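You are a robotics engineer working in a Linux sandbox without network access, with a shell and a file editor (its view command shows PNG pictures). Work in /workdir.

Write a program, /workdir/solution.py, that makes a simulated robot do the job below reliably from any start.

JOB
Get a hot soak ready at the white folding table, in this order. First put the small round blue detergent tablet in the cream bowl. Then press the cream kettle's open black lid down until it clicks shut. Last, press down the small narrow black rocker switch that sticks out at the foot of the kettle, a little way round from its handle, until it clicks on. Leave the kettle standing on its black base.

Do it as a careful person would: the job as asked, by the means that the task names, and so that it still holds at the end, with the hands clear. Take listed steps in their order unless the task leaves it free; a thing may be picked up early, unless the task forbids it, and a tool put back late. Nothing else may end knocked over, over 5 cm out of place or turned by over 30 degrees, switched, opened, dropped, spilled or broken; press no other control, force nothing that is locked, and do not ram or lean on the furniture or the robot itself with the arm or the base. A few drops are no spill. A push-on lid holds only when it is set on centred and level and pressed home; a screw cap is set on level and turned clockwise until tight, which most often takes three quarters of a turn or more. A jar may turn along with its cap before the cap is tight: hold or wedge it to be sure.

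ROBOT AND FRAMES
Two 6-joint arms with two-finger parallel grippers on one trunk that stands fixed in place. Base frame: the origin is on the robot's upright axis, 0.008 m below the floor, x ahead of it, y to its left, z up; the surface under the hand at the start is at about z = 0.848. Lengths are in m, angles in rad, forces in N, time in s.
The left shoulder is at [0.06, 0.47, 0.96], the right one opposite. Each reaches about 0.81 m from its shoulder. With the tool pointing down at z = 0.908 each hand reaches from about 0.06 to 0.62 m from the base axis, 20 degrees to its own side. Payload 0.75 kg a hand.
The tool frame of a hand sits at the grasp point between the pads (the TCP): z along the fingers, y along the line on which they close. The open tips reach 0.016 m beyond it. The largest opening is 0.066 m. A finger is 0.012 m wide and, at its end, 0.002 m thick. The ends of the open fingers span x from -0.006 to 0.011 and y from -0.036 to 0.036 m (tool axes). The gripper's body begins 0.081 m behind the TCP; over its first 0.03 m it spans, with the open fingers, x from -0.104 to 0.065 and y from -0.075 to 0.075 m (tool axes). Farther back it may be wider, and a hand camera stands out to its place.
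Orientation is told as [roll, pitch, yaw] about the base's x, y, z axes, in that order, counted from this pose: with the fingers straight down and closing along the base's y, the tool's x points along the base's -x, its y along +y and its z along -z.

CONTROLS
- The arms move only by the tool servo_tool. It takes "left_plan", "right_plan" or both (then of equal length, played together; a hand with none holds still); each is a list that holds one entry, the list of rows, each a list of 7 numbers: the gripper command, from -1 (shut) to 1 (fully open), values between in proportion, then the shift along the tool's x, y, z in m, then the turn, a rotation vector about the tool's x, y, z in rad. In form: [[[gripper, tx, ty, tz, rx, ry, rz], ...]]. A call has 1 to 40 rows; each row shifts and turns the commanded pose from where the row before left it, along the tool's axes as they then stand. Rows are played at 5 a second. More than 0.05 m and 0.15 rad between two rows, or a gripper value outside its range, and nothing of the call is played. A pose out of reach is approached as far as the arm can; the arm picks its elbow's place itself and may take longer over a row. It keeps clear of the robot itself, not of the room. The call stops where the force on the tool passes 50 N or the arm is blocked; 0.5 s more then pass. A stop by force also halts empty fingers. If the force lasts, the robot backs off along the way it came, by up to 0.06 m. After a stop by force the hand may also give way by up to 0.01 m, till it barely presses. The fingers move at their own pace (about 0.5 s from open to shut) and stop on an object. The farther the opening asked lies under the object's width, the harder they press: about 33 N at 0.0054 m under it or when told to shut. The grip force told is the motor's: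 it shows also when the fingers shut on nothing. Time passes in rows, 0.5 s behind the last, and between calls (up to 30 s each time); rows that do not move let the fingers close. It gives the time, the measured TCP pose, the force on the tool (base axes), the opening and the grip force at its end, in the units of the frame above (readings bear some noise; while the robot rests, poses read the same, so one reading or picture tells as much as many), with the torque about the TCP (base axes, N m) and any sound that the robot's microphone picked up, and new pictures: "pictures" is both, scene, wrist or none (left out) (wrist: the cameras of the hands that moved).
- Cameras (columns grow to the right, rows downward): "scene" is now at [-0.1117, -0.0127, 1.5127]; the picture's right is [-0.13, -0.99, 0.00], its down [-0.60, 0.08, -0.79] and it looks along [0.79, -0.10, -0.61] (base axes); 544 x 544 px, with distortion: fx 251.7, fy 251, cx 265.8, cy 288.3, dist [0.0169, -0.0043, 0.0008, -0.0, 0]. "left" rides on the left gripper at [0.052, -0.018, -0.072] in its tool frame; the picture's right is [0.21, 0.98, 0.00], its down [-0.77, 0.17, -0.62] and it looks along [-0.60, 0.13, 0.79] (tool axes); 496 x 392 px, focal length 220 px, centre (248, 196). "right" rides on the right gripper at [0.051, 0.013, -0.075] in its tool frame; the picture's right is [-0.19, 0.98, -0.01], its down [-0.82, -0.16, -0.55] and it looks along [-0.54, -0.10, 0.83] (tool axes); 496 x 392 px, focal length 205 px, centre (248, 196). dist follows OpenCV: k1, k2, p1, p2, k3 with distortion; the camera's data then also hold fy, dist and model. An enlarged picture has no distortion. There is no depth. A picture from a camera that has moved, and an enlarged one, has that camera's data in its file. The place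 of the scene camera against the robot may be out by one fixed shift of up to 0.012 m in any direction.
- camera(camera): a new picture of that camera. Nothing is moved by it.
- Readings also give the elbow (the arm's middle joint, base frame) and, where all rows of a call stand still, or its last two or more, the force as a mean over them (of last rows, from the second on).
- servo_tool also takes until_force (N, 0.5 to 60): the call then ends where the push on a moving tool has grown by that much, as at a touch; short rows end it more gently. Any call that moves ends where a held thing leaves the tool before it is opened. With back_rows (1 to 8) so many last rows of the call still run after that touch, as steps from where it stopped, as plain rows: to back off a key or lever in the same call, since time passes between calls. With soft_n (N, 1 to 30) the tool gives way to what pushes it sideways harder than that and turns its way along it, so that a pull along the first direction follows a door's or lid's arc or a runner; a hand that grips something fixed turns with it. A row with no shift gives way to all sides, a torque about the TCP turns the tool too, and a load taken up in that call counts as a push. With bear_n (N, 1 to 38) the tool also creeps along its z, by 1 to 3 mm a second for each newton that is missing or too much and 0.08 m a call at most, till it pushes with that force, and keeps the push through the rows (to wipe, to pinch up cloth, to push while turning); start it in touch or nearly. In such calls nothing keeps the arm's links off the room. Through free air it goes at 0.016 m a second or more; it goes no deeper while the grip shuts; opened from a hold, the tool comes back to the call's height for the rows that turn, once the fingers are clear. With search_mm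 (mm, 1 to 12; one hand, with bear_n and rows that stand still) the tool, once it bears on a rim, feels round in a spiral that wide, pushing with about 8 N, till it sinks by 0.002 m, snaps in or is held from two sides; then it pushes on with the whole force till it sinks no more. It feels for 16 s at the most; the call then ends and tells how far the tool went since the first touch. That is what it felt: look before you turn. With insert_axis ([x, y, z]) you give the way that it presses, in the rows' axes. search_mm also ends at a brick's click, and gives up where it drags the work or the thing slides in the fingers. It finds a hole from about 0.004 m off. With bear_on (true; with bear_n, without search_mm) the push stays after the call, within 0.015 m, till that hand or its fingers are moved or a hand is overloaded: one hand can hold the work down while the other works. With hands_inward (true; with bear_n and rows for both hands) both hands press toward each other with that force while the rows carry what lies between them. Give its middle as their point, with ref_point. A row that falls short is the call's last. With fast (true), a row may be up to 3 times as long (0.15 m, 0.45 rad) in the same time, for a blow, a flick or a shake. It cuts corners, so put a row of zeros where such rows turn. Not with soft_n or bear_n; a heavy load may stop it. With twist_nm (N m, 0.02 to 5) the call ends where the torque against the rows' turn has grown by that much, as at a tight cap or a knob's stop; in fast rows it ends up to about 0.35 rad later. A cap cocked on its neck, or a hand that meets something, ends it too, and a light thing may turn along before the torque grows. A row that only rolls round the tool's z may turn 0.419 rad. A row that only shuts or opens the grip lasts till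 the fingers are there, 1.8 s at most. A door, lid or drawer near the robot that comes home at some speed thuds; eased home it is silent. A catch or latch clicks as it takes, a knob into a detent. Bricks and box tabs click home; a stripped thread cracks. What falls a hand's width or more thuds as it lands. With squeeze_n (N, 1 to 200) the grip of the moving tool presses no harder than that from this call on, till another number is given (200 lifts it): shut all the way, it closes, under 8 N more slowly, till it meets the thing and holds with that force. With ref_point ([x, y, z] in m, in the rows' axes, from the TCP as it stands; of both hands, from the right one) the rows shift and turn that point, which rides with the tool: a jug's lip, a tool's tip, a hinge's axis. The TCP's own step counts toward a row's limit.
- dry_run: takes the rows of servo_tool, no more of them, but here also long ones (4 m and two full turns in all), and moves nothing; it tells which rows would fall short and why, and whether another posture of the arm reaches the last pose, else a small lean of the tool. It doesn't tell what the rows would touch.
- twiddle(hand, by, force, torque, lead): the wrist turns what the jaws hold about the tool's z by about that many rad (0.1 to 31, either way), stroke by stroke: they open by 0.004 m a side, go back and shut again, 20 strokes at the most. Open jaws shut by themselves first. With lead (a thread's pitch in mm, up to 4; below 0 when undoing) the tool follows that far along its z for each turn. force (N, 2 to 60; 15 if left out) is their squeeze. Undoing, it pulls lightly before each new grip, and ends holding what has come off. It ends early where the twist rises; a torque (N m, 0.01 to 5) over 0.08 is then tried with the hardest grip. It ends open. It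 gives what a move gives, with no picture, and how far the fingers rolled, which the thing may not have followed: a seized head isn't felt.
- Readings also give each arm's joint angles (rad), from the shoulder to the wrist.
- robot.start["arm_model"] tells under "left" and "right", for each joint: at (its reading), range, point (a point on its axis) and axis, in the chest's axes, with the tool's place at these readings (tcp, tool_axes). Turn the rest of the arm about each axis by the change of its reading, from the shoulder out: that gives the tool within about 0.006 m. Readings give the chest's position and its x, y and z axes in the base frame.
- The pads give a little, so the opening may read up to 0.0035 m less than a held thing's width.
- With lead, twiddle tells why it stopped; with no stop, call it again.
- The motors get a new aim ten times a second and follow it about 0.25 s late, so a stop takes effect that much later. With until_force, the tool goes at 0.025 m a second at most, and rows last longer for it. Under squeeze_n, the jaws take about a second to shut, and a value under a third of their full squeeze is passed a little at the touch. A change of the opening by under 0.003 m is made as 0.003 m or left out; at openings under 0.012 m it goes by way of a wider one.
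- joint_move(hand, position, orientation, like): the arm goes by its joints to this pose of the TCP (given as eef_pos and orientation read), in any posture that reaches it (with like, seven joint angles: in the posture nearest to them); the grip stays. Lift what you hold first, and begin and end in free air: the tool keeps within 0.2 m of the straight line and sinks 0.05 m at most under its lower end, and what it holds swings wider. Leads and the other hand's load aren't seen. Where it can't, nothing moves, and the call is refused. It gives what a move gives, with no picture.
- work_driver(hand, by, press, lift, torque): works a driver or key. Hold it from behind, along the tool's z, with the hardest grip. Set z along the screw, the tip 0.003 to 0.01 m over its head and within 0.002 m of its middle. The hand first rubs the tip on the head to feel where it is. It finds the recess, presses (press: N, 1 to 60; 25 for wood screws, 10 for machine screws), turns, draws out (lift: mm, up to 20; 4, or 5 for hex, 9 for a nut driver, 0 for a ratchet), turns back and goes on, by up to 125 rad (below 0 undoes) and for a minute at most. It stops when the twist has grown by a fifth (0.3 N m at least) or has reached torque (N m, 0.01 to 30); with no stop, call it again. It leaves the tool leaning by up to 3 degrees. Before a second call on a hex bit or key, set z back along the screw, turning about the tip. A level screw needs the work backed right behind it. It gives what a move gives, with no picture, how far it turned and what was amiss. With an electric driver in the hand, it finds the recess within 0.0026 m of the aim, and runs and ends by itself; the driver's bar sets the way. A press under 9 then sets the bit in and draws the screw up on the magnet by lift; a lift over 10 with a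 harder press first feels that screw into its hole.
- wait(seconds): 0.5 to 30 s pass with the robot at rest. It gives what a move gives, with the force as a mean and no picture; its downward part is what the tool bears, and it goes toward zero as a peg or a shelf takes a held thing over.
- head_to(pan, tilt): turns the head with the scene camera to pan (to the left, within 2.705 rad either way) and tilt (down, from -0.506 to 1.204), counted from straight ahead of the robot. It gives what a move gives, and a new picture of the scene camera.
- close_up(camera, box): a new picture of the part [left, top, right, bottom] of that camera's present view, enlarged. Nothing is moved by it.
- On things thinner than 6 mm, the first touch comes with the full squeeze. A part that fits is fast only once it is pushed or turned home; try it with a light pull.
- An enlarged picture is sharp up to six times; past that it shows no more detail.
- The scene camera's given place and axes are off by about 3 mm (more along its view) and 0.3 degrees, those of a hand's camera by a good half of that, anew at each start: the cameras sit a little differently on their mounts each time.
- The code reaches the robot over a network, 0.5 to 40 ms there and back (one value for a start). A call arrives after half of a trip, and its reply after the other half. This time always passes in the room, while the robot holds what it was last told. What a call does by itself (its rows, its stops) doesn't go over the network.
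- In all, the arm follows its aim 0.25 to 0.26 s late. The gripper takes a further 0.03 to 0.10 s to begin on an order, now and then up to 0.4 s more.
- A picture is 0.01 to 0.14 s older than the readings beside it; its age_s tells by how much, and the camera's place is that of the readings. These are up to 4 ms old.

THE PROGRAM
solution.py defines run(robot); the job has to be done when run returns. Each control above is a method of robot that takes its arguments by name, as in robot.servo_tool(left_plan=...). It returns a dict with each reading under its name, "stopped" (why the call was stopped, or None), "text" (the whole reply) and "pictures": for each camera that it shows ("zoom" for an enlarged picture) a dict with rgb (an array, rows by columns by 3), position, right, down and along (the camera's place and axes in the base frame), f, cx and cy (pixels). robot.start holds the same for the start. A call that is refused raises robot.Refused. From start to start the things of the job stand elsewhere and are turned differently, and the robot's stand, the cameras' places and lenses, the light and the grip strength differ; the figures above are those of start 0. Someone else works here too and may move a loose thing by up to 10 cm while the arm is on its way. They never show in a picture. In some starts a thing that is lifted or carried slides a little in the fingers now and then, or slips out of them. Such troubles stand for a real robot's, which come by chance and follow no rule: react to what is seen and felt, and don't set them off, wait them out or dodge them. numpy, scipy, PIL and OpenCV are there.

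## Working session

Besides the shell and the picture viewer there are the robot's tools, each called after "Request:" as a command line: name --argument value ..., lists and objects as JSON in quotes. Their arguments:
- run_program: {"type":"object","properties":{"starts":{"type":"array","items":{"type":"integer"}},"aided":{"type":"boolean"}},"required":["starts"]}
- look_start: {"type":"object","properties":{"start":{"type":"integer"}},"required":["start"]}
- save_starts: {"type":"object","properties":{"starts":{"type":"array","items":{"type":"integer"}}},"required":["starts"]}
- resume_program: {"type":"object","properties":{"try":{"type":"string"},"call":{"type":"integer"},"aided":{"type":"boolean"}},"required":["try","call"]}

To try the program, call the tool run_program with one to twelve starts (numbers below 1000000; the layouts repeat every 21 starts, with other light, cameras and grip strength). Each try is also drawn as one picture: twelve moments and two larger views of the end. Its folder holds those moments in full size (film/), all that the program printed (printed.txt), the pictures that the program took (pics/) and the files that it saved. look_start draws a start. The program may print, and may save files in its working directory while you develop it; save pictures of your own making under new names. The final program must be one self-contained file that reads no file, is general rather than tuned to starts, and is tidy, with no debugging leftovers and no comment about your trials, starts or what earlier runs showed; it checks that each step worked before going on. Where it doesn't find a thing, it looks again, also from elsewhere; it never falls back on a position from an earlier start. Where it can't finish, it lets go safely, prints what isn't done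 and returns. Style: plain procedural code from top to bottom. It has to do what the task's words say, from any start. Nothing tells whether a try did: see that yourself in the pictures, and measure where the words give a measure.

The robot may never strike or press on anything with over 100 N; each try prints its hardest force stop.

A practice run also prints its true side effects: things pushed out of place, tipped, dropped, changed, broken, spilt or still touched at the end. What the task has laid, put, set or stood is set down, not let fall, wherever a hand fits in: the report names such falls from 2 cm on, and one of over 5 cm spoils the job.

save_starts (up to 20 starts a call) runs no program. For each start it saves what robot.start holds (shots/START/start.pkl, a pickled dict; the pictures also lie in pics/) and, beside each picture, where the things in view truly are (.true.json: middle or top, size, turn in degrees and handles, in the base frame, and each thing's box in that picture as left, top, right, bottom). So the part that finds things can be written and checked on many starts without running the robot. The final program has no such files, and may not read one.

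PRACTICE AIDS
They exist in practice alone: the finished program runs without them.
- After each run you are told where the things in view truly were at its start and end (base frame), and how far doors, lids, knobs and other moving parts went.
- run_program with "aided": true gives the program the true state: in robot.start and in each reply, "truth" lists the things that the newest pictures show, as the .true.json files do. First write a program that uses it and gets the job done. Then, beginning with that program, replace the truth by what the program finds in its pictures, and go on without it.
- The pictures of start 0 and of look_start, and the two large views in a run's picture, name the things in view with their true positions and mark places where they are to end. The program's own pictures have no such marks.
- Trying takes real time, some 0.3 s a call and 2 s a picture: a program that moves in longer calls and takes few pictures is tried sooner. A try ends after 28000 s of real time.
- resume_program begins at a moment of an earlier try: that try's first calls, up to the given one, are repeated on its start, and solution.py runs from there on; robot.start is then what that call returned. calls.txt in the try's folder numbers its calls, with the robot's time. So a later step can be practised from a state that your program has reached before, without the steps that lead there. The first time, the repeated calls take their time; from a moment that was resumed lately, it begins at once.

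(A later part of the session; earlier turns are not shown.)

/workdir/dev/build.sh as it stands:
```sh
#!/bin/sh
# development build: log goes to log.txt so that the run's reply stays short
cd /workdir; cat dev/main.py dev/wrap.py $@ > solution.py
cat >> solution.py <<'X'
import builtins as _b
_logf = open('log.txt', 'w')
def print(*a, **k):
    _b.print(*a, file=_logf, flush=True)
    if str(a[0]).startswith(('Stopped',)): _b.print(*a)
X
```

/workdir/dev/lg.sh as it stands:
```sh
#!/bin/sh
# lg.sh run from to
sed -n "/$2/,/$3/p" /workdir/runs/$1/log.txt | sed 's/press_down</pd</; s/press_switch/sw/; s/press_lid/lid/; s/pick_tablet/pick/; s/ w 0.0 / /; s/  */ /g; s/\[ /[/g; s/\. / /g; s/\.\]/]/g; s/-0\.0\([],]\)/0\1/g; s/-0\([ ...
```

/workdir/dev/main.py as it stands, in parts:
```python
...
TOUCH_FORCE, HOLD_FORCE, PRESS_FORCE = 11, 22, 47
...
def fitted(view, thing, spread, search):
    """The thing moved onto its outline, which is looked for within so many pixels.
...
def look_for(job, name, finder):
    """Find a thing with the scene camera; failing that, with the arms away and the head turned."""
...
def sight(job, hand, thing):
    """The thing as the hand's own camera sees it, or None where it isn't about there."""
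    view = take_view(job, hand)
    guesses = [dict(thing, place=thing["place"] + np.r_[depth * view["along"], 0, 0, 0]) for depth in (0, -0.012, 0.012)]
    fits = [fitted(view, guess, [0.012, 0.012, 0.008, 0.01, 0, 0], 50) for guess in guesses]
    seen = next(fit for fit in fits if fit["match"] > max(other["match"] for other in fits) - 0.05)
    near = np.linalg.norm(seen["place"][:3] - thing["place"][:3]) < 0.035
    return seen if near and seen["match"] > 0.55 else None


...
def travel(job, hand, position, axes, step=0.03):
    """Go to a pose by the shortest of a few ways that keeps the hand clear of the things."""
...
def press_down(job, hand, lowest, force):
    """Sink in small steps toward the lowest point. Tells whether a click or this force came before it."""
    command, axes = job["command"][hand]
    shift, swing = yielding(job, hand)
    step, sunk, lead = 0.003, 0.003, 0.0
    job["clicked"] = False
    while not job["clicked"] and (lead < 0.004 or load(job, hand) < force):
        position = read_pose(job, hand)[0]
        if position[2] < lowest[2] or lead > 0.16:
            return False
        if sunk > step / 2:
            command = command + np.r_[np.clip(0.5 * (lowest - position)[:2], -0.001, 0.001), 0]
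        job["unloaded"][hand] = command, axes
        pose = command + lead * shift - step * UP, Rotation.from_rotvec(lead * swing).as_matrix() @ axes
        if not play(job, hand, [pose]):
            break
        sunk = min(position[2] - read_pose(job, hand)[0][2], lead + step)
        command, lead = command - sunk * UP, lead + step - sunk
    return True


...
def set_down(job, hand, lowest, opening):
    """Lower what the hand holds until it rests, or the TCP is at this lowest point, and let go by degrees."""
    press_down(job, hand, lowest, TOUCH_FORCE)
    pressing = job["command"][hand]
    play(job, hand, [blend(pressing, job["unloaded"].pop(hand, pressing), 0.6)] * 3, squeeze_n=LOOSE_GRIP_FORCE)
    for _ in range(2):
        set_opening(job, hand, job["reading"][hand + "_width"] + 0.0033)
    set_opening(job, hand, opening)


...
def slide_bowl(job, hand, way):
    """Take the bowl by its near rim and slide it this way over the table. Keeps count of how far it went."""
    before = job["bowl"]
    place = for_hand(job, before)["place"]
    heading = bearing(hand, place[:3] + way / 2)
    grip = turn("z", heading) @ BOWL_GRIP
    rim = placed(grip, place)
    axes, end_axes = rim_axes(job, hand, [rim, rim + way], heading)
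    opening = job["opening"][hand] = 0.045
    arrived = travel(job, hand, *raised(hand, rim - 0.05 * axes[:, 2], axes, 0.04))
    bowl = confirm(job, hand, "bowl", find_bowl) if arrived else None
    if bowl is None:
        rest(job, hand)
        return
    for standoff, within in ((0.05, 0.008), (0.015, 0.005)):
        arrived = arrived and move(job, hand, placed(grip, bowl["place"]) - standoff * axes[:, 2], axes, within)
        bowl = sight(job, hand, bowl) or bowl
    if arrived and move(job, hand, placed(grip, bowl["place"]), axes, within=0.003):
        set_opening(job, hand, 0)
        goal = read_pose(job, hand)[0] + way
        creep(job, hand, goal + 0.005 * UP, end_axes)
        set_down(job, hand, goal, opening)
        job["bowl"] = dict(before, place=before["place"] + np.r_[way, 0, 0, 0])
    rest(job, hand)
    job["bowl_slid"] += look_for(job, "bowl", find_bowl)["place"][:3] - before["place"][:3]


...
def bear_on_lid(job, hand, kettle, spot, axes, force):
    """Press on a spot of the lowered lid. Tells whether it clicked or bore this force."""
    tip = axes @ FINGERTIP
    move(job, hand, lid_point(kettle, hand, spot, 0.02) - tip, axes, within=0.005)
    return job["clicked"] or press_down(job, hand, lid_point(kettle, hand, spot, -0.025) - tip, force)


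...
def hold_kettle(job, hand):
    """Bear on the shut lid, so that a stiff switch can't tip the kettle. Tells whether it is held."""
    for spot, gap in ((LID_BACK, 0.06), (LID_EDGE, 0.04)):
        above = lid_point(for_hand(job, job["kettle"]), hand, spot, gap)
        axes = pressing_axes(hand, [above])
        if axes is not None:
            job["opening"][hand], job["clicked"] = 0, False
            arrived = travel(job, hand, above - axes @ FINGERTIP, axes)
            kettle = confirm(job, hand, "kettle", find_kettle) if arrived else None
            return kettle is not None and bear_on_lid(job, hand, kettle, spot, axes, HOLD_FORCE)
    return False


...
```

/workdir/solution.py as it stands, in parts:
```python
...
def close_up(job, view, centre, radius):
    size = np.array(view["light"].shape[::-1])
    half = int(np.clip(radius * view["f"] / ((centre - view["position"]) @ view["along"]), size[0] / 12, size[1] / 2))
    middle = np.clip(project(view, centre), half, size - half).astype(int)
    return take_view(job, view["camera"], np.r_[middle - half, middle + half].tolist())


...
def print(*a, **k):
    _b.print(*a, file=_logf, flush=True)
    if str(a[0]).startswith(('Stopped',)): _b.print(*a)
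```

```bash
cd /workdir && sh dev/lg.sh 035_start1024 'hold_kettle ->' 'lamp_lit' | head -60; cat > dev/x_sw.py <<'E'

def put_tablet_in_bowl(job):
    job["table"] = 0.843
    look_for(job, "kettle", find_kettle)
def shut_lid(job): pass
E
sh dev/build.sh dev/x_sw.py
```

```text
245 hold_kettle -> True
 246 214.6 l travel<sw [0.4881 -0.0381 0.9656] err [1 3 -5] lean 45 F [-14 17 -1] L -1 other 27 [0, 0.0]
247 sight black: [0.5822 -0.1987 0.8444 0.038 1.0081 0.996 ] turn [-0.6 1.9 2.7] match 0.98 lid 0.0 ERR sw [1 -15 3] hinge [0 -13 4]
 248 216.7 l move<sw [0.5148 -0.0896 0.9288] err [1 3 -5] lean 46 F [-14 19 -1] L -2 other 27 [0, 0.0]
249 sight black: [0.577 -0.1996 0.8437 0.0378 1.0081 0.996 ] turn [-0.5 2.7 0.9] match 1.00 lid 0.0 ERR sw [-4 -15 2] hinge [-5 -14 4]
 250 217.9 l move<sw [0.5105 -0.0911 0.9096] err [2 3 -9] lean 45 F [7 -9 5] L 5 other 27 [0, 0.0]
 251 218.6 l pd<sw [0.5105 -0.0909 0.9082] err [2 3 -7] lean 45 F [8 -8 5] L 5 other 27 [0, 0.0]
 252 219.3 l pd<sw [0.51 -0.0906 0.9044] err [2 3 -8] lean 45 F [7 -8 4] L 5 other 26 [0, 0.0]
 253 220.1 l pd<sw [0.5099 -0.0904 0.903 ] err [2 3 -6] lean 46 F [6 -7 5] L 6 other 27 [0, 0.0]
 254 220.8 l pd<sw [0.5101 -0.0907 0.9026] err [2 3 -4] lean 46 F [5 -4 6] L 6 other 26 [0, 0.0]
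 255 221.5 l pd<sw [0.5102 -0.0906 0.9003] err [3 3 -3] lean 45 F [-9 14 4] L 2 other 27 [0, 0.3]
 256 222.3 l pd<sw [0.5105 -0.0911 0.9005] err [3 2 0] lean 46 F [2 -1 6] L 5 other 27 [0, 0.1]
 257 223.0 l pd<sw [0.5104 -0.091 0.8999] err [4 2 3] lean 46 F [-6 7 5] L 4 other 27 [0, 0.7]
 258 223.7 l pd<sw [0.5104 -0.091 0.8999] err [4 2 6] lean 46 F [-14 19 6] L 4 other 27 [0, 0.7]
 259 224.5 l pd<sw [0.5104 -0.0912 0.8993] err [4 1 8] lean 46 F [-5 6 6] L 5 other 27 [0, 1.5]
 260 225.2 l pd<sw [0.5097 -0.0908 0.8924] err [4 1 4] lean 45 F [1 -1 4] L 5 other 27 [0, 14.0] HEARD:click
 261 226.7 l ease_off<sw [0.5095 -0.0906 0.9206] err [2 4 -27] lean 44 F [-6 9 -5] L -5 other 27 [0, 14.0]
 262 228.5 l move<sw [0.488 -0.0667 0.9686] err [3 0 -31] lean 43 F [20 -24 1] L 0 other 27 [0, 14.0]
262 sw -> None
 263 233.0 l travel<rest [0.3032 0.4691 1.1549] err [3 -1 -5] lean 1 F [4 -2 -6] L -8 other 27 [0, 14.0]
 264 235.2 r ease_off<rest [0.5621 -0.2163 1.1306] err [-1 1 -2] lean 35 F [-19 -10 -11] L -4 [0, 14.0]
 265 238.5 r travel<rest [0.306 -0.4674 1.1576] err [6 3 -2] lean 0 F [12 2 8] L 1 [0, 14.0]
267 find_kettle black: [0.5959 -0.1945 0.8423 0.0384 1.0095 0.9946] turn [0 0 0] match 0.80 lid 0.0 ERR sw [15 -9 11] hinge [13 -9 2]
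269 lamp_lit -> True
```

Request:
resume_program --try "034_start1024" --call 201 --aided true

```text
start 1024: the program ran to its end; ended at 232 s after 65 calls; force stops 0; side effects: none; picture: runs/036_start1024/film.png
truly, at the start (base frame, m): detergent tablet middle [0.605, -0.516, 0.851], turned -4.0 degrees; kettle lid middle [0.528, -0.188, 1.117], turned to 81.8 degrees (shut 0.0, open 82.0); kettle switch middle [0.522, -0.091, 0.881], turned to 0.0 degrees (shut 0.0, open 14.0); flat basin stopper middle [0.555, -0.387, 0.856], turned 92.0 degrees; kettle middle [0.55, -0.187, 0.958], turned -178.0 degrees
truly, at the end (base frame, m): kettle lid middle [0.579, -0.186, 1.059], turned to -0.0 degrees (shut 0.0, open 82.0); kettle switch middle [0.522, -0.092, 0.871], turned to 14.0 degrees (shut 0.0, open 14.0); flat basin stopper middle [0.555, -0.387, 0.856], turned 93.0 degrees; kettle middle [0.55, -0.187, 0.958], turned -177.0 degrees
truly, parts that move: kettle lid turns from 0 (shut) to 82 (open) degrees: 81.8 at the start, -0 to 81.8 on the way, -0 at the end; kettle switch turns from 0 (shut) to 14 (open) degrees: 0 at the start, 0 to 14 on the way, 14 at the end
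```

```bash
cd /workdir && sh dev/lg.sh 036_start1024 'hold_kettle ->' 'lamp_lit' | head -50; python - <<'E'
import glob,re,itertools
for pat in ('031','032','033','034','035'):
    out=[]
    for d in sorted(glob.glob(f'runs/{pat}_start*')):
        try: c=[l.split()[-1] for l in open(d+'/calls.txt')]
        except: continue
        g=[len(list(v)) for k,v in itertools.groupby(c,key=lambda x:x in('servo_tool','wait')) if k]
        out.append((d.split('start')[1],g[-5:]))
    print(pat,out)
E
```

```text
37 hold_kettle -> True
 38 205.7 l travel<sw [0.4988 -0.0507 0.9578] err [-1 2 -5] lean 55 F [-12 15 1] L 1 other 24 [0, 0.0]
39 sight black: [0.581 -0.1997 0.8449 0.0398 1.007 0.9966] turn [-0.5 1.8 3.2] match 0.97 lid 0.0 ERR sw [0 -16 3] hinge [-1 -14 5]
 40 207.5 l move<sw [0.5144 -0.0893 0.9268] err [1 3 -5] lean 56 F [-15 20 0] L -1 other 23 [0, 0.0]
41 sight black: [0.5742 -0.2014 0.845 0.0396 1.007 0.9966] turn [-1.1 3.4 1.2] match 0.97 lid 0.0 ERR sw [-7 -17 3] hinge [-8 -16 5]
 42 208.7 l move<sw [0.5067 -0.0932 0.9163] err [2 1 -1] lean 56 F [3 -3 5] L 5 other 23 [0, 0.0]
 43 209.4 l pd<sw [0.5064 -0.0927 0.9136] err [2 1 -1] lean 56 F [4 -3 5] L 5 other 23 [0, 0.0]
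 44 210.1 l pd<sw [0.5056 -0.0923 0.9108] err [1 1 0] lean 56 F [3 -4 6] L 5 other 23 [0, 0.0]
 45 210.9 l pd<sw [0.5054 -0.0917 0.9091] err [1 1 1] lean 56 F [2 -4 6] L 6 other 23 [0, 0.0]
 46 211.6 l pd<sw [0.5055 -0.0919 0.9065] err [1 0 1] lean 56 F [3 -3 6] L 5 other 23 [0, 0.0]
 47 212.3 l pd<sw [0.5054 -0.092 0.9031] err [1 0 1] lean 56 F [3 -2 6] L 6 other 23 [0, 0.0]
 48 213.1 l pd<sw [0.5054 -0.0921 0.9008] err [1 0 2] lean 56 F [3 -2 5] L 5 other 23 [0, 0.0]
 49 213.8 l pd<sw [0.5056 -0.0922 0.8997] err [1 0 3] lean 56 F [-1 -2 6] L 6 other 23 [0, 0.2]
 50 214.5 l pd<sw [0.5055 -0.0923 0.8993] err [1 -1 6] lean 56 F [-4 6 5] L 5 other 22 [0, 0.5]
 51 215.2 l pd<sw [0.5053 -0.0924 0.8989] err [1 -1 9] lean 56 F [-9 13 6] L 5 other 24 [0, 0.7]
 52 216.0 l pd<sw [0.5051 -0.0922 0.897 ] err [1 -1 10] lean 56 F [-6 10 7] L 6 other 22 [0, 3.6]
 53 216.7 l pd<sw [0.505 -0.0917 0.8896] err [1 -1 5] lean 55 F [2 -4 7] L 7 other 23 [0, 14.0] HEARD:click
 54 218.1 l ease_off<sw [0.5043 -0.0896 0.8988] err [-1 2 -39] lean 53 F [0 -1 -9] L -9 other 23 [0, 14.0]
 55 220.0 l move<sw [0.4819 -0.0625 0.9749] err [2 -1 -29] lean 54 F [14 -20 -3] L -3 other 22 [0, 14.0]
55 sw -> None
 56 224.5 l travel<rest [0.3049 0.4666 1.1513] err [5 -3 -9] lean 1 F [3 0 -6] L -8 other 24 [0, 14.0]
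 57 225.3 l move<travel [0.3007 0.4712 1.1608] err [6 -2 -8] lean 1 F [2 -1 -6] L -7 other 23 [0, 14.0]
 58 227.6 r ease_off<rest [0.5621 -0.2188 1.1469] err [-5 -3 1] lean 35 F [-18 -9 -13] L -6 [0, 14.0]
 59 231.0 r travel<rest [0.2994 -0.4688 1.1592] err [-1 1 -1] lean 0 F [11 2 8] L 0 [0, 14.0]
61 find_kettle black: [0.5953 -0.1942 0.843 0.0386 1.0087 0.9947] turn [0 0 0] match 0.80 lid 0.0 ERR sw [15 -9 12] hinge [13 -9 3]
63 lamp_lit -> True
031 [('110', [21, 1, 27, 1, 16]), ('112', [12, 1, 35, 1, 15]), ('113', [12, 1, 43, 1, 18]), ('114', [16, 1, 25, 1, 15]), ('115', [6, 1, 35, 1, 16]), ('116', [32, 1, 29, 1, 20]), ('117', [9, 1, 40, 1, 16]), ('118', [10, 1, 40, 1, 17]), ('119', [1, 30, 1, 1, 15]), ('121', [26, 1, 27, 1, 17]), ('122', [36, 1, 23, 1, 29]), ('123', [23, 1, 24, 1, 17])]
032 [('120', [15, 1, 41, 1, 16]), ('124', [7, 1, 36, 1, 16]), ('125', [7, 1, 31, 1, 17]), ('129', [9, 1, 25, 1, 18]), ('140', [11, 2, 35, 1, 14]), ('36', [7, 2, 38, 1, 18])]
033 [('1001', [2, 34, 1, 1, 14]), ('1002', [24, 1, 27, 1, 17]), ('1003', [18, 1, 32, 1, 37]), ('1004', [19, 1, 25, 1, 15]), ('1005', [31, 1, 29, 1, 17]), ('1006', [19, 1, 37, 1, 15]), ('1007', [13, 1, 33, 1, 14]), ('1008', [31, 1, 27, 1, 15]), ('1009', [31, 1, 33, 1, 21]), ('1010', [21, 1, 36, 1, 20]), ('1011', [9, 1, 33, 1, 15])]
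034 [('1012', [25, 1, 28, 1, 17]), ('1013', [21, 1, 35, 1, 16]), ('1014', [25, 1, 27, 1, 16]), ('1015', [9, 2, 36, 1, 16]), ('1016', [7, 1, 34, 1, 17]), ('1017', [13, 1, 36, 1, 25]), ('1018', [32, 1, 29, 1, 29]), ('1019', [33, 1, 33, 1, 15]), ('1020', [9, 1, 38, 1, 16]), ('1021', [11, 1, 31, 1, 16]), ('1023', [9, 1, 39, 1, 18]), ('1024', [23, 1, 23, 1, 52])]
035 [('1017', [15, 1, 28, 1, 26]), ('1024', [22, 1, 24, 1, 16])]
```

```bash
cd /workdir && cat > dev/x_peek.py <<'E'
import numpy as np
def run(robot):
    r = robot.start
    print({k: r[k] for k in r if k in ('time','left_eef_pos','left_contact_force','heard','stopped','right_contact_force')})
    a = robot.camera(camera="left")
    b = robot.camera(camera="scene")
    for t in b['truth']:
        if t['name']=='kettle switch': print(t['now'], t['handles'], t['pivot'], t['box'])
    v=b['pictures']['scene']; o=np.array(r['left_eef_pos'])-v['position']
    u=int(v['cx']+v['f']*(o@v['right'])/(o@v['along'])); w=int(v['cy']+v['f']*(o@v['down'])/(o@v['along']))
    robot.close_up(camera="scene", box=[u-40,w-40,u+40,w+40])
E
cp dev/x_peek.py solution.py
```

```text
(no output)
```

Request:
resume_program --try "034_start1024" --call 262 --aided true

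```text
start 1024: the program crashed; ended at 223 s after 2 calls; force stops 0; side effects: kettle lid is still touched; kettle switch is still touched; picture: runs/037_start1024/film.png
truly, at the start (base frame, m): detergent tablet middle [0.605, -0.516, 0.851], turned -4.0 degrees; kettle lid middle [0.528, -0.188, 1.117], turned to 81.8 degrees (shut 0.0, open 82.0); kettle switch middle [0.522, -0.091, 0.881], turned to 0.0 degrees (shut 0.0, open 14.0); flat basin stopper middle [0.555, -0.387, 0.856], turned 92.0 degrees; kettle middle [0.55, -0.187, 0.958], turned -178.0 degrees
truly, at the end (base frame, m): kettle lid middle [0.579, -0.187, 1.059], turned to -0.0 degrees (shut 0.0, open 82.0); kettle switch middle [0.524, -0.092, 0.871], turned to 14.0 degrees (shut 0.0, open 14.0); kettle middle [0.551, -0.188, 0.958], turned -178.0 degrees; kettle base middle [0.582, -0.186, 0.854], turned -178.0 degrees; flat basin stopper middle [0.555, -0.387, 0.856], turned 93.0 degrees; starch bowl middle [0.798, -0.427, 0.879], turned 11.0 degrees; sponge middle [0.751, -0.468, 0.861]
truly, parts that move: kettle lid turns from 0 (shut) to 82 (open) degrees: 81.8 at the start, -0 to 81.8 on the way, -0 at the end; kettle switch turns from 0 (shut) to 14 (open) degrees: 0 at the start, 0 to 14 on the way, 14 at the end
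{'stopped': None, 'time': 223.1, 'left_eef_pos': [0.5111, -0.0931, 0.89], 'left_contact_force': [-7.6, 9.0, 13.9], 'right_contact_force': [-5.4, -2.8, 24.5]}
Traceback (most recent call last):
  File "solution.py", line 8, in run
    if t['name']=='kettle switch': print(t['now'], t['handles'], t['pivot'], t['box'])
                                                                             ~^^^^^^^
KeyError: 'box'
```

```bash
cd /workdir && sed -i "s/, t\['box'\])/)/" dev/x_peek.py && cp dev/x_peek.py solution.py; sed -n 230,279p runs/034_start1024/calls.txt | cut -d' ' -f1,2 | tr '\n' ';'
```

```text
230 198.6;231 200.6;232 200.6;233 201.7;234 202.6;235 203.4;236 204.1;237 204.8;238 205.6;239 206.3;240 207.0;241 207.8;242 208.5;243 209.2;244 209.9;245 210.7;246 211.4;247 212.2;248 212.9;249 213.6;250 214.3;251 215.1;252 215.8;253 216.5;254 217.3;255 218.0;256 218.7;257 219.5;258 220.2;259 220.9;260 221.7;261 222.4;262 223.1;263 223.9;264 224.6;265 225.3;266 226.1;267 226.8;268 227.5;269 228.2;270 229.0;271 229.7;272 230.4;273 231.2;274 231.9;275 232.6;276 233.4;277 234.3;278 235.3;279 237.0;
```

Request:
resume_program --try "034_start1024" --call 250 --aided true

```text
start 1024: the program ran to its end; ended at 214 s after 3 calls; force stops 0; side effects: kettle lid is still touched; picture: runs/038_start1024/film.png
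truly, at the start (base frame, m): detergent tablet middle [0.605, -0.516, 0.851], turned -4.0 degrees; kettle lid middle [0.528, -0.188, 1.117], turned to 81.8 degrees (shut 0.0, open 82.0); kettle switch middle [0.522, -0.091, 0.881], turned to 0.0 degrees (shut 0.0, open 14.0); flat basin stopper middle [0.555, -0.387, 0.856], turned 92.0 degrees; kettle middle [0.55, -0.187, 0.958], turned -178.0 degrees
truly, at the end (base frame, m): kettle lid middle [0.579, -0.186, 1.059], turned to -0.0 degrees (shut 0.0, open 82.0); kettle switch middle [0.522, -0.092, 0.871], turned to 14.0 degrees (shut 0.0, open 14.0); kettle middle [0.55, -0.187, 0.958], turned -177.0 degrees; kettle base middle [0.582, -0.186, 0.854], turned -177.0 degrees; flat basin stopper middle [0.555, -0.387, 0.856], turned 93.0 degrees; starch bowl middle [0.798, -0.427, 0.879], turned 11.0 degrees; sponge middle [0.751, -0.468, 0.861]
truly, parts that move: kettle lid turns from 0 (shut) to 82 (open) degrees: 81.8 at the start, -0 to 81.8 on the way, -0 at the end; kettle switch turns from 0 (shut) to 14 (open) degrees: 0 at the start, 0 to 14 on the way, 14 at the end
{'stopped': None, 'time': 214.3, 'left_eef_pos': [0.508, -0.0906, 0.8985], 'left_contact_force': [-9.8, 11.5, 2.7], 'right_contact_force': [-5.5, -2.9, 24.2]}
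14.0 [[0.519, -0.087, 0.874]] [0.543, -0.124, 0.881]
```

```bash
cd /workdir && cat > dev/x_peek.py <<'E'
def run(robot):
    r = robot.start
    print({k: r[k] for k in r if k in ('time','left_eef_pos','left_contact_force','heard','stopped')})
    print([l for l in r['text'].splitlines() if 'eard' in l or 'ound' in l or 'lick' in l])
    print([(t['name'], t['now']) for t in r.get('truth', []) if 'now' in t])
    b = robot.wait(seconds=0.5)
    print({k: b[k] for k in b if k in ('time','left_eef_pos','left_contact_force','heard','stopped')})
E
cp dev/x_peek.py solution.py
```

```text
(no output)
```

Request:
resume_program --try "034_start1024" --call 246 --aided true

```text
start 1024: the program ran to its end; ended at 212 s after 1 calls; force stops 0; side effects: kettle lid is still touched; picture: runs/039_start1024/film.png
truly, at the start (base frame, m): detergent tablet middle [0.605, -0.516, 0.851], turned -4.0 degrees; kettle lid middle [0.528, -0.188, 1.117], turned to 81.8 degrees (shut 0.0, open 82.0); kettle switch middle [0.522, -0.091, 0.881], turned to 0.0 degrees (shut 0.0, open 14.0); flat basin stopper middle [0.555, -0.387, 0.856], turned 92.0 degrees; kettle middle [0.55, -0.187, 0.958], turned -178.0 degrees
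truly, at the end (base frame, m): kettle lid middle [0.579, -0.186, 1.059], turned to -0.0 degrees (shut 0.0, open 82.0); kettle switch middle [0.522, -0.092, 0.871], turned to 14.0 degrees (shut 0.0, open 14.0); kettle middle [0.55, -0.187, 0.958], turned -177.0 degrees; kettle base middle [0.582, -0.186, 0.854], turned -178.0 degrees; flat basin stopper middle [0.555, -0.387, 0.856], turned 93.0 degrees; starch bowl middle [0.798, -0.427, 0.879], turned 11.0 degrees; sponge middle [0.751, -0.468, 0.861]
truly, parts that move: kettle lid turns from 0 (shut) to 82 (open) degrees: 81.8 at the start, -0 to 81.8 on the way, -0 at the end; kettle switch turns from 0 (shut) to 14 (open) degrees: 0 at the start, 0 to 14 on the way, 14 at the end
{'stopped': None, 'time': 211.4, 'left_eef_pos': [0.5095, -0.0909, 0.9071], 'left_contact_force': [-9.7, 12.5, 0.3]}
[]
[('kettle lid', -0.0), ('kettle switch', 14.0)]
{'stopped': None, 'time': 212.4, 'left_eef_pos': [0.5095, -0.0909, 0.9071], 'left_contact_force': [-8.7, 12.3, 1.3]}
```

Request:
resume_program --try "034_start1024" --call 233 --aided true

```text
start 1024: the program ran to its end; ended at 203 s after 1 calls; force stops 0; side effects: kettle lid is still touched; kettle switch is still touched; picture: runs/040_start1024/film.png
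truly, at the start (base frame, m): detergent tablet middle [0.605, -0.516, 0.851], turned -4.0 degrees; kettle lid middle [0.528, -0.188, 1.117], turned to 81.8 degrees (shut 0.0, open 82.0); kettle switch middle [0.522, -0.091, 0.881], turned to 0.0 degrees (shut 0.0, open 14.0); flat basin stopper middle [0.555, -0.387, 0.856], turned 92.0 degrees; kettle middle [0.55, -0.187, 0.958], turned -178.0 degrees
truly, at the end (base frame, m): kettle lid middle [0.579, -0.186, 1.059], turned to -0.0 degrees (shut 0.0, open 82.0); kettle switch middle [0.522, -0.092, 0.871], turned to 14.0 degrees (shut 0.0, open 14.0); kettle middle [0.55, -0.187, 0.958], turned -177.0 degrees; kettle base middle [0.582, -0.186, 0.854], turned -178.0 degrees; flat basin stopper middle [0.555, -0.387, 0.856], turned 93.0 degrees; starch bowl middle [0.798, -0.427, 0.879], turned 11.0 degrees; sponge middle [0.751, -0.468, 0.861]
truly, parts that move: kettle lid turns from 0 (shut) to 82 (open) degrees: 81.8 at the start, -0 to 81.8 on the way, -0 at the end; kettle switch turns from 0 (shut) to 14 (open) degrees: 0 at the start, 0 to 14 on the way, 14 at the end
{'stopped': None, 'time': 201.7, 'left_eef_pos': [0.5105, -0.0899, 0.8909], 'left_contact_force': [17.9, -22.4, -1.3], 'heard': 'click'}
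['heard: click']
[('kettle lid', -0.0), ('kettle switch', 14.0)]
{'stopped': None, 'time': 202.7, 'left_eef_pos': [0.5103, -0.0902, 0.8904], 'left_contact_force': [21.9, -25.7, -0.2]}
```

```bash
cd /workdir && python - <<'E'
p='dev/main.py'; s=open(p).read()
def rep(a,b):
    global s
    assert s.count(a)==1,(a,s.count(a)); s=s.replace(a,b)
rep('''    step, sunk, lead = 0.003, 0.003, 0.0
    job["clicked"] = False
''','''    step, sunk, lead = 0.003, 0.003, 0.0
''')
rep('''    press_down(job, hand, lowest, TOUCH_FORCE)
''','''    job["clicked"] = False
    press_down(job, hand, lowest, TOUCH_FORCE)
''')
rep('''    return job["clicked"] or press_down(job, hand, lid_point''','''    return press_down(job, hand, lid_point''')
rep('''    job["opening"][hand] = 0
    if not travel(job, hand, spot + standoff, axes):''','''    job["opening"][hand], job["clicked"] = 0, False
    if not travel(job, hand, spot + standoff, axes):''')
rep('''    guesses = [dict(thing, place=thing["place"] + np.r_[depth * view["along"], 0, 0, 0]) for depth in (0, -0.012, 0.012)]
    fits = [fitted(view, guess, [0.012, 0.012, 0.008, 0.01, 0, 0], 50) for guess in guesses]
''','''    guesses = [thing["place"] + np.r_[depth * view["along"], 0, 0, 0] for depth in (0, -0.012, 0.012)]
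    fits = [fitted(view, dict(thing, place=guess), [0.012, 0.012, 0.008, 0.01, 0, 0], 50) for guess in guesses]
''')
open(p,'w').write(s)
print(max(len(l) for l in s.splitlines()))
E
sh dev/build.sh && python -c "import ast;ast.parse(open('/workdir/solution.py').read())"
```

```text
118
```

Request:
run_program --starts '[2000,2001,2002,2003,2004,2005,2006,2007,2008,2009,2010,2011]' --aided true

```text
start 2000: the program ran to its end; ended at 126 s after 124 calls; force stops 0; side effects: none; picture: runs/041_start2000/film.png
truly, at the start (base frame, m): detergent tablet middle [0.294, -0.265, 0.84], turned 164.0 degrees; kettle lid middle [0.496, 0.008, 1.089], turned to 81.8 degrees (shut 0.0, open 82.0); kettle switch middle [0.496, 0.101, 0.867], turned to -0.0 degrees (shut 0.0, open 14.0); starch bowl middle [0.488, -0.265, 0.869], turned -72.0 degrees
truly, at the end (base frame, m): detergent tablet middle [0.491, -0.269, 0.844], turned 146.0 degrees; starch bowl top [0.488, -0.265, 0.835], turned -72.0 degrees; kettle lid middle [0.543, 0.006, 1.035], turned to -0.0 degrees (shut 0.0, open 82.0); kettle switch middle [0.497, 0.099, 0.858], turned to 14.0 degrees (shut 0.0, open 14.0); starch bowl middle [0.488, -0.265, 0.869], turned -72.0 degrees
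truly, parts that move: kettle lid turns from 0 (shut) to 82 (open) degrees: 81.8 at the start, 0 to 81.8 on the way, -0 at the end; kettle switch turns from 0 (shut) to 14 (open) degrees: -0 at the start, -0 to 14 on the way, 14 at the end

start 2001: the program ran to its end; ended at 229 s after 242 calls; force stops 0; side effects: none; picture: runs/041_start2001/film.png
truly, at the start (base frame, m): detergent tablet middle [0.428, -0.336, 0.85], turned -40.0 degrees; kettle lid middle [0.5, 0.078, 1.119], turned to 81.8 degrees (shut 0.0, open 82.0); kettle switch middle [0.49, 0.176, 0.88], turned to 0.0 degrees (shut 0.0, open 14.0)
truly, at the end (base frame, m): kettle lid middle [0.55, 0.082, 1.06], turned to -0.0 degrees (shut 0.0, open 82.0); kettle switch middle [0.491, 0.176, 0.87], turned to 14.0 degrees (shut 0.0, open 14.0)
truly, parts that move: kettle lid turns from 0 (shut) to 82 (open) degrees: 81.8 at the start, -0 to 81.8 on the way, -0 at the end; kettle switch turns from 0 (shut) to 14 (open) degrees: 0 at the start, 0 to 14 on the way, 14 at the end

start 2002: the simulator could not run this start; take another

start 2003: the simulator could not run this start; take another

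start 2004: the simulator could not run this start; take another

start 2005: the program ran to its end; ended at 119 s after 124 calls; force stops 0; side effects: none; picture: runs/041_start2005/film.png
truly, at the start (base frame, m): detergent tablet middle [0.34, -0.345, 0.856], turned 164.0 degrees; kettle lid middle [0.484, 0.044, 1.123], turned to 81.8 degrees (shut 0.0, open 82.0); kettle switch middle [0.479, 0.141, 0.886], turned to 0.0 degrees (shut 0.0, open 14.0); starch bowl middle [0.509, -0.257, 0.886], turned 13.0 degrees
truly, at the end (base frame, m): detergent tablet middle [0.512, -0.259, 0.86], turned 171.0 degrees; starch bowl top [0.509, -0.257, 0.852], turned 13.0 degrees; kettle lid middle [0.534, 0.045, 1.065], turned to -0.0 degrees (shut 0.0, open 82.0); kettle switch middle [0.48, 0.141, 0.877], turned to 14.0 degrees (shut 0.0, open 14.0); starch bowl middle [0.509, -0.257, 0.886], turned 13.0 degrees
truly, parts that move: kettle lid turns from 0 (shut) to 82 (open) degrees: 81.8 at the start, -0 to 81.8 on the way, -0 at the end; kettle switch turns from 0 (shut) to 14 (open) degrees: 0 at the start, 0 to 14 on the way, 14 at the end

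start 2006: the program ran to its end; ended at 134 s after 134 calls; force stops 0; side effects: none; picture: runs/041_start2006/film.png
truly, at the start (base frame, m): detergent tablet middle [0.494, -0.369, 0.839], turned 39.0 degrees; kettle lid middle [0.482, -0.003, 1.113], turned to 81.7 degrees (shut 0.0, open 82.0); kettle switch middle [0.488, 0.098, 0.87], turned to 0.0 degrees (shut 0.0, open 14.0); flat basin stopper middle [0.425, -0.198, 0.843], turned 85.0 degrees
truly, at the end (base frame, m): detergent tablet middle [0.588, -0.255, 0.843], turned 53.0 degrees; kettle lid middle [0.534, -0.007, 1.053], turned to -0.0 degrees (shut 0.0, open 82.0); kettle switch middle [0.489, 0.097, 0.86], turned to 14.0 degrees (shut 0.0, open 14.0); flat basin stopper middle [0.425, -0.198, 0.843], turned 85.0 degrees
truly, parts that move: kettle lid turns from 0 (shut) to 82 (open) degrees: 81.7 at the start, -0 to 81.7 on the way, -0 at the end; kettle switch turns from 0 (shut) to 14 (open) degrees: 0 at the start, 0 to 14 on the way, 14 at the end

start 2007: the program ran to its end; ended at 128 s after 128 calls; force stops 0; side effects: none; picture: runs/041_start2007/film.png
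truly, at the start (base frame, m): detergent tablet middle [0.334, -0.329, 0.84], turned 11.0 degrees; kettle lid middle [0.515, 0.024, 1.122], turned to 81.7 degrees (shut 0.0, open 82.0); kettle switch middle [0.51, 0.127, 0.872], turned to 0.0 degrees (shut 0.0, open 14.0)
truly, at the end (base frame, m): detergent tablet middle [0.603, -0.216, 0.844], turned 11.0 degrees; kettle lid middle [0.568, 0.025, 1.061], turned to -0.0 degrees (shut 0.0, open 82.0); kettle switch middle [0.511, 0.126, 0.862], turned to 14.0 degrees (shut 0.0, open 14.0)
truly, parts that move: kettle lid turns from 0 (shut) to 82 (open) degrees: 81.7 at the start, -0 to 81.7 on the way, -0 at the end; kettle switch turns from 0 (shut) to 14 (open) degrees: 0 at the start, 0 to 14 on the way, 14 at the end

start 2008: the program ran to its end; ended at 115 s after 116 calls; force stops 0; side effects: none; picture: runs/041_start2008/film.png
truly, at the start (base frame, m): detergent tablet middle [0.336, -0.298, 0.841], turned -133.0 degrees; kettle lid middle [0.504, 0.029, 1.112], turned to 81.7 degrees (shut 0.0, open 82.0); kettle switch middle [0.501, 0.129, 0.872], turned to 0.0 degrees (shut 0.0, open 14.0); starch bowl middle [0.535, -0.298, 0.871], turned 108.0 degrees; flat basin stopper middle [0.349, -0.209, 0.846], turned 90.0 degrees
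truly, at the end (base frame, m): detergent tablet middle [0.537, -0.301, 0.845], turned -151.0 degrees; starch bowl top [0.535, -0.298, 0.837], turned 108.0 degrees; kettle lid middle [0.555, 0.029, 1.053], turned to -0.0 degrees (shut 0.0, open 82.0); kettle switch middle [0.502, 0.128, 0.862], turned to 14.0 degrees (shut 0.0, open 14.0); starch bowl middle [0.535, -0.298, 0.871], turned 108.0 degrees; flat basin stopper middle [0.349, -0.209, 0.846], turned 90.0 degrees
truly, parts that move: kettle lid turns from 0 (shut) to 82 (open) degrees: 81.7 at the start, -0 to 81.7 on the way, -0 at the end; kettle switch turns from 0 (shut) to 14 (open) degrees: 0 at the start, 0 to 14 on the way, 14 at the end

start 2009: the program ran to its end; ended at 129 s after 131 calls; force stops 0; side effects: none; picture: runs/041_start2009/film.png
truly, at the start (base frame, m): detergent tablet middle [0.328, -0.242, 0.851], turned -165.0 degrees; kettle lid middle [0.534, 0.115, 1.12], turned to 81.8 degrees (shut 0.0, open 82.0); kettle switch middle [0.543, 0.213, 0.881], turned to 0.0 degrees (shut 0.0, open 14.0)
truly, at the end (base frame, m): detergent tablet middle [0.5, -0.08, 0.855], turned -154.0 degrees; kettle lid middle [0.585, 0.109, 1.062], turned to -0.0 degrees (shut 0.0, open 82.0); kettle switch middle [0.544, 0.213, 0.872], turned to 14.0 degrees (shut 0.0, open 14.0)
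truly, parts that move: kettle lid turns from 0 (shut) to 82 (open) degrees: 81.8 at the start, -0 to 81.8 on the way, -0 at the end; kettle switch turns from 0 (shut) to 14 (open) degrees: 0 at the start, 0 to 14 on the way, 14 at the end

start 2010: the program ran to its end; ended at 217 s after 231 calls; force stops 0; side effects: none; picture: runs/041_start2010/film.png
truly, at the start (base frame, m): detergent tablet middle [0.494, -0.194, 0.856], turned -114.0 degrees; kettle lid middle [0.548, 0.106, 1.137], turned to 81.7 degrees (shut 0.0, open 82.0); kettle switch middle [0.535, 0.208, 0.888], turned to 0.0 degrees (shut 0.0, open 14.0)
truly, at the end (base frame, m): kettle lid middle [0.601, 0.111, 1.076], turned to -0.0 degrees (shut 0.0, open 82.0); kettle switch middle [0.536, 0.207, 0.878], turned to 14.0 degrees (shut 0.0, open 14.0)
truly, parts that move: kettle lid turns from 0 (shut) to 82 (open) degrees: 81.7 at the start, -0 to 81.7 on the way, -0 at the end; kettle switch turns from 0 (shut) to 14 (open) degrees: 0 at the start, 0 to 14 on the way, 14 at the end

start 2011: the program ran to its end; ended at 225 s after 245 calls; force stops 0; side effects: none; picture: runs/041_start2011/film.png
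truly, at the start (base frame, m): detergent tablet middle [0.605, -0.516, 0.851], turned -4.0 degrees; kettle lid middle [0.528, -0.188, 1.117], turned to 81.8 degrees (shut 0.0, open 82.0); kettle switch middle [0.522, -0.091, 0.881], turned to 0.0 degrees (shut 0.0, open 14.0); flat basin stopper middle [0.555, -0.387, 0.856], turned 92.0 degrees; kettle middle [0.55, -0.187, 0.958], turned -178.0 degrees
truly, at the end (base frame, m): kettle lid middle [0.578, -0.187, 1.059], turned to -0.0 degrees (shut 0.0, open 82.0); kettle switch middle [0.522, -0.092, 0.871], turned to 14.0 degrees (shut 0.0, open 14.0); flat basin stopper middle [0.555, -0.387, 0.856], turned 92.0 degrees; kettle middle [0.55, -0.187, 0.958], turned -178.0 degrees
truly, parts that move: kettle lid turns from 0 (shut) to 82 (open) degrees: 81.8 at the start, -0 to 81.8 on the way, -0 at the end; kettle switch turns from 0 (shut) to 14 (open) degrees: 0 at the start, 0 to 14 on the way, 14 at the end
```

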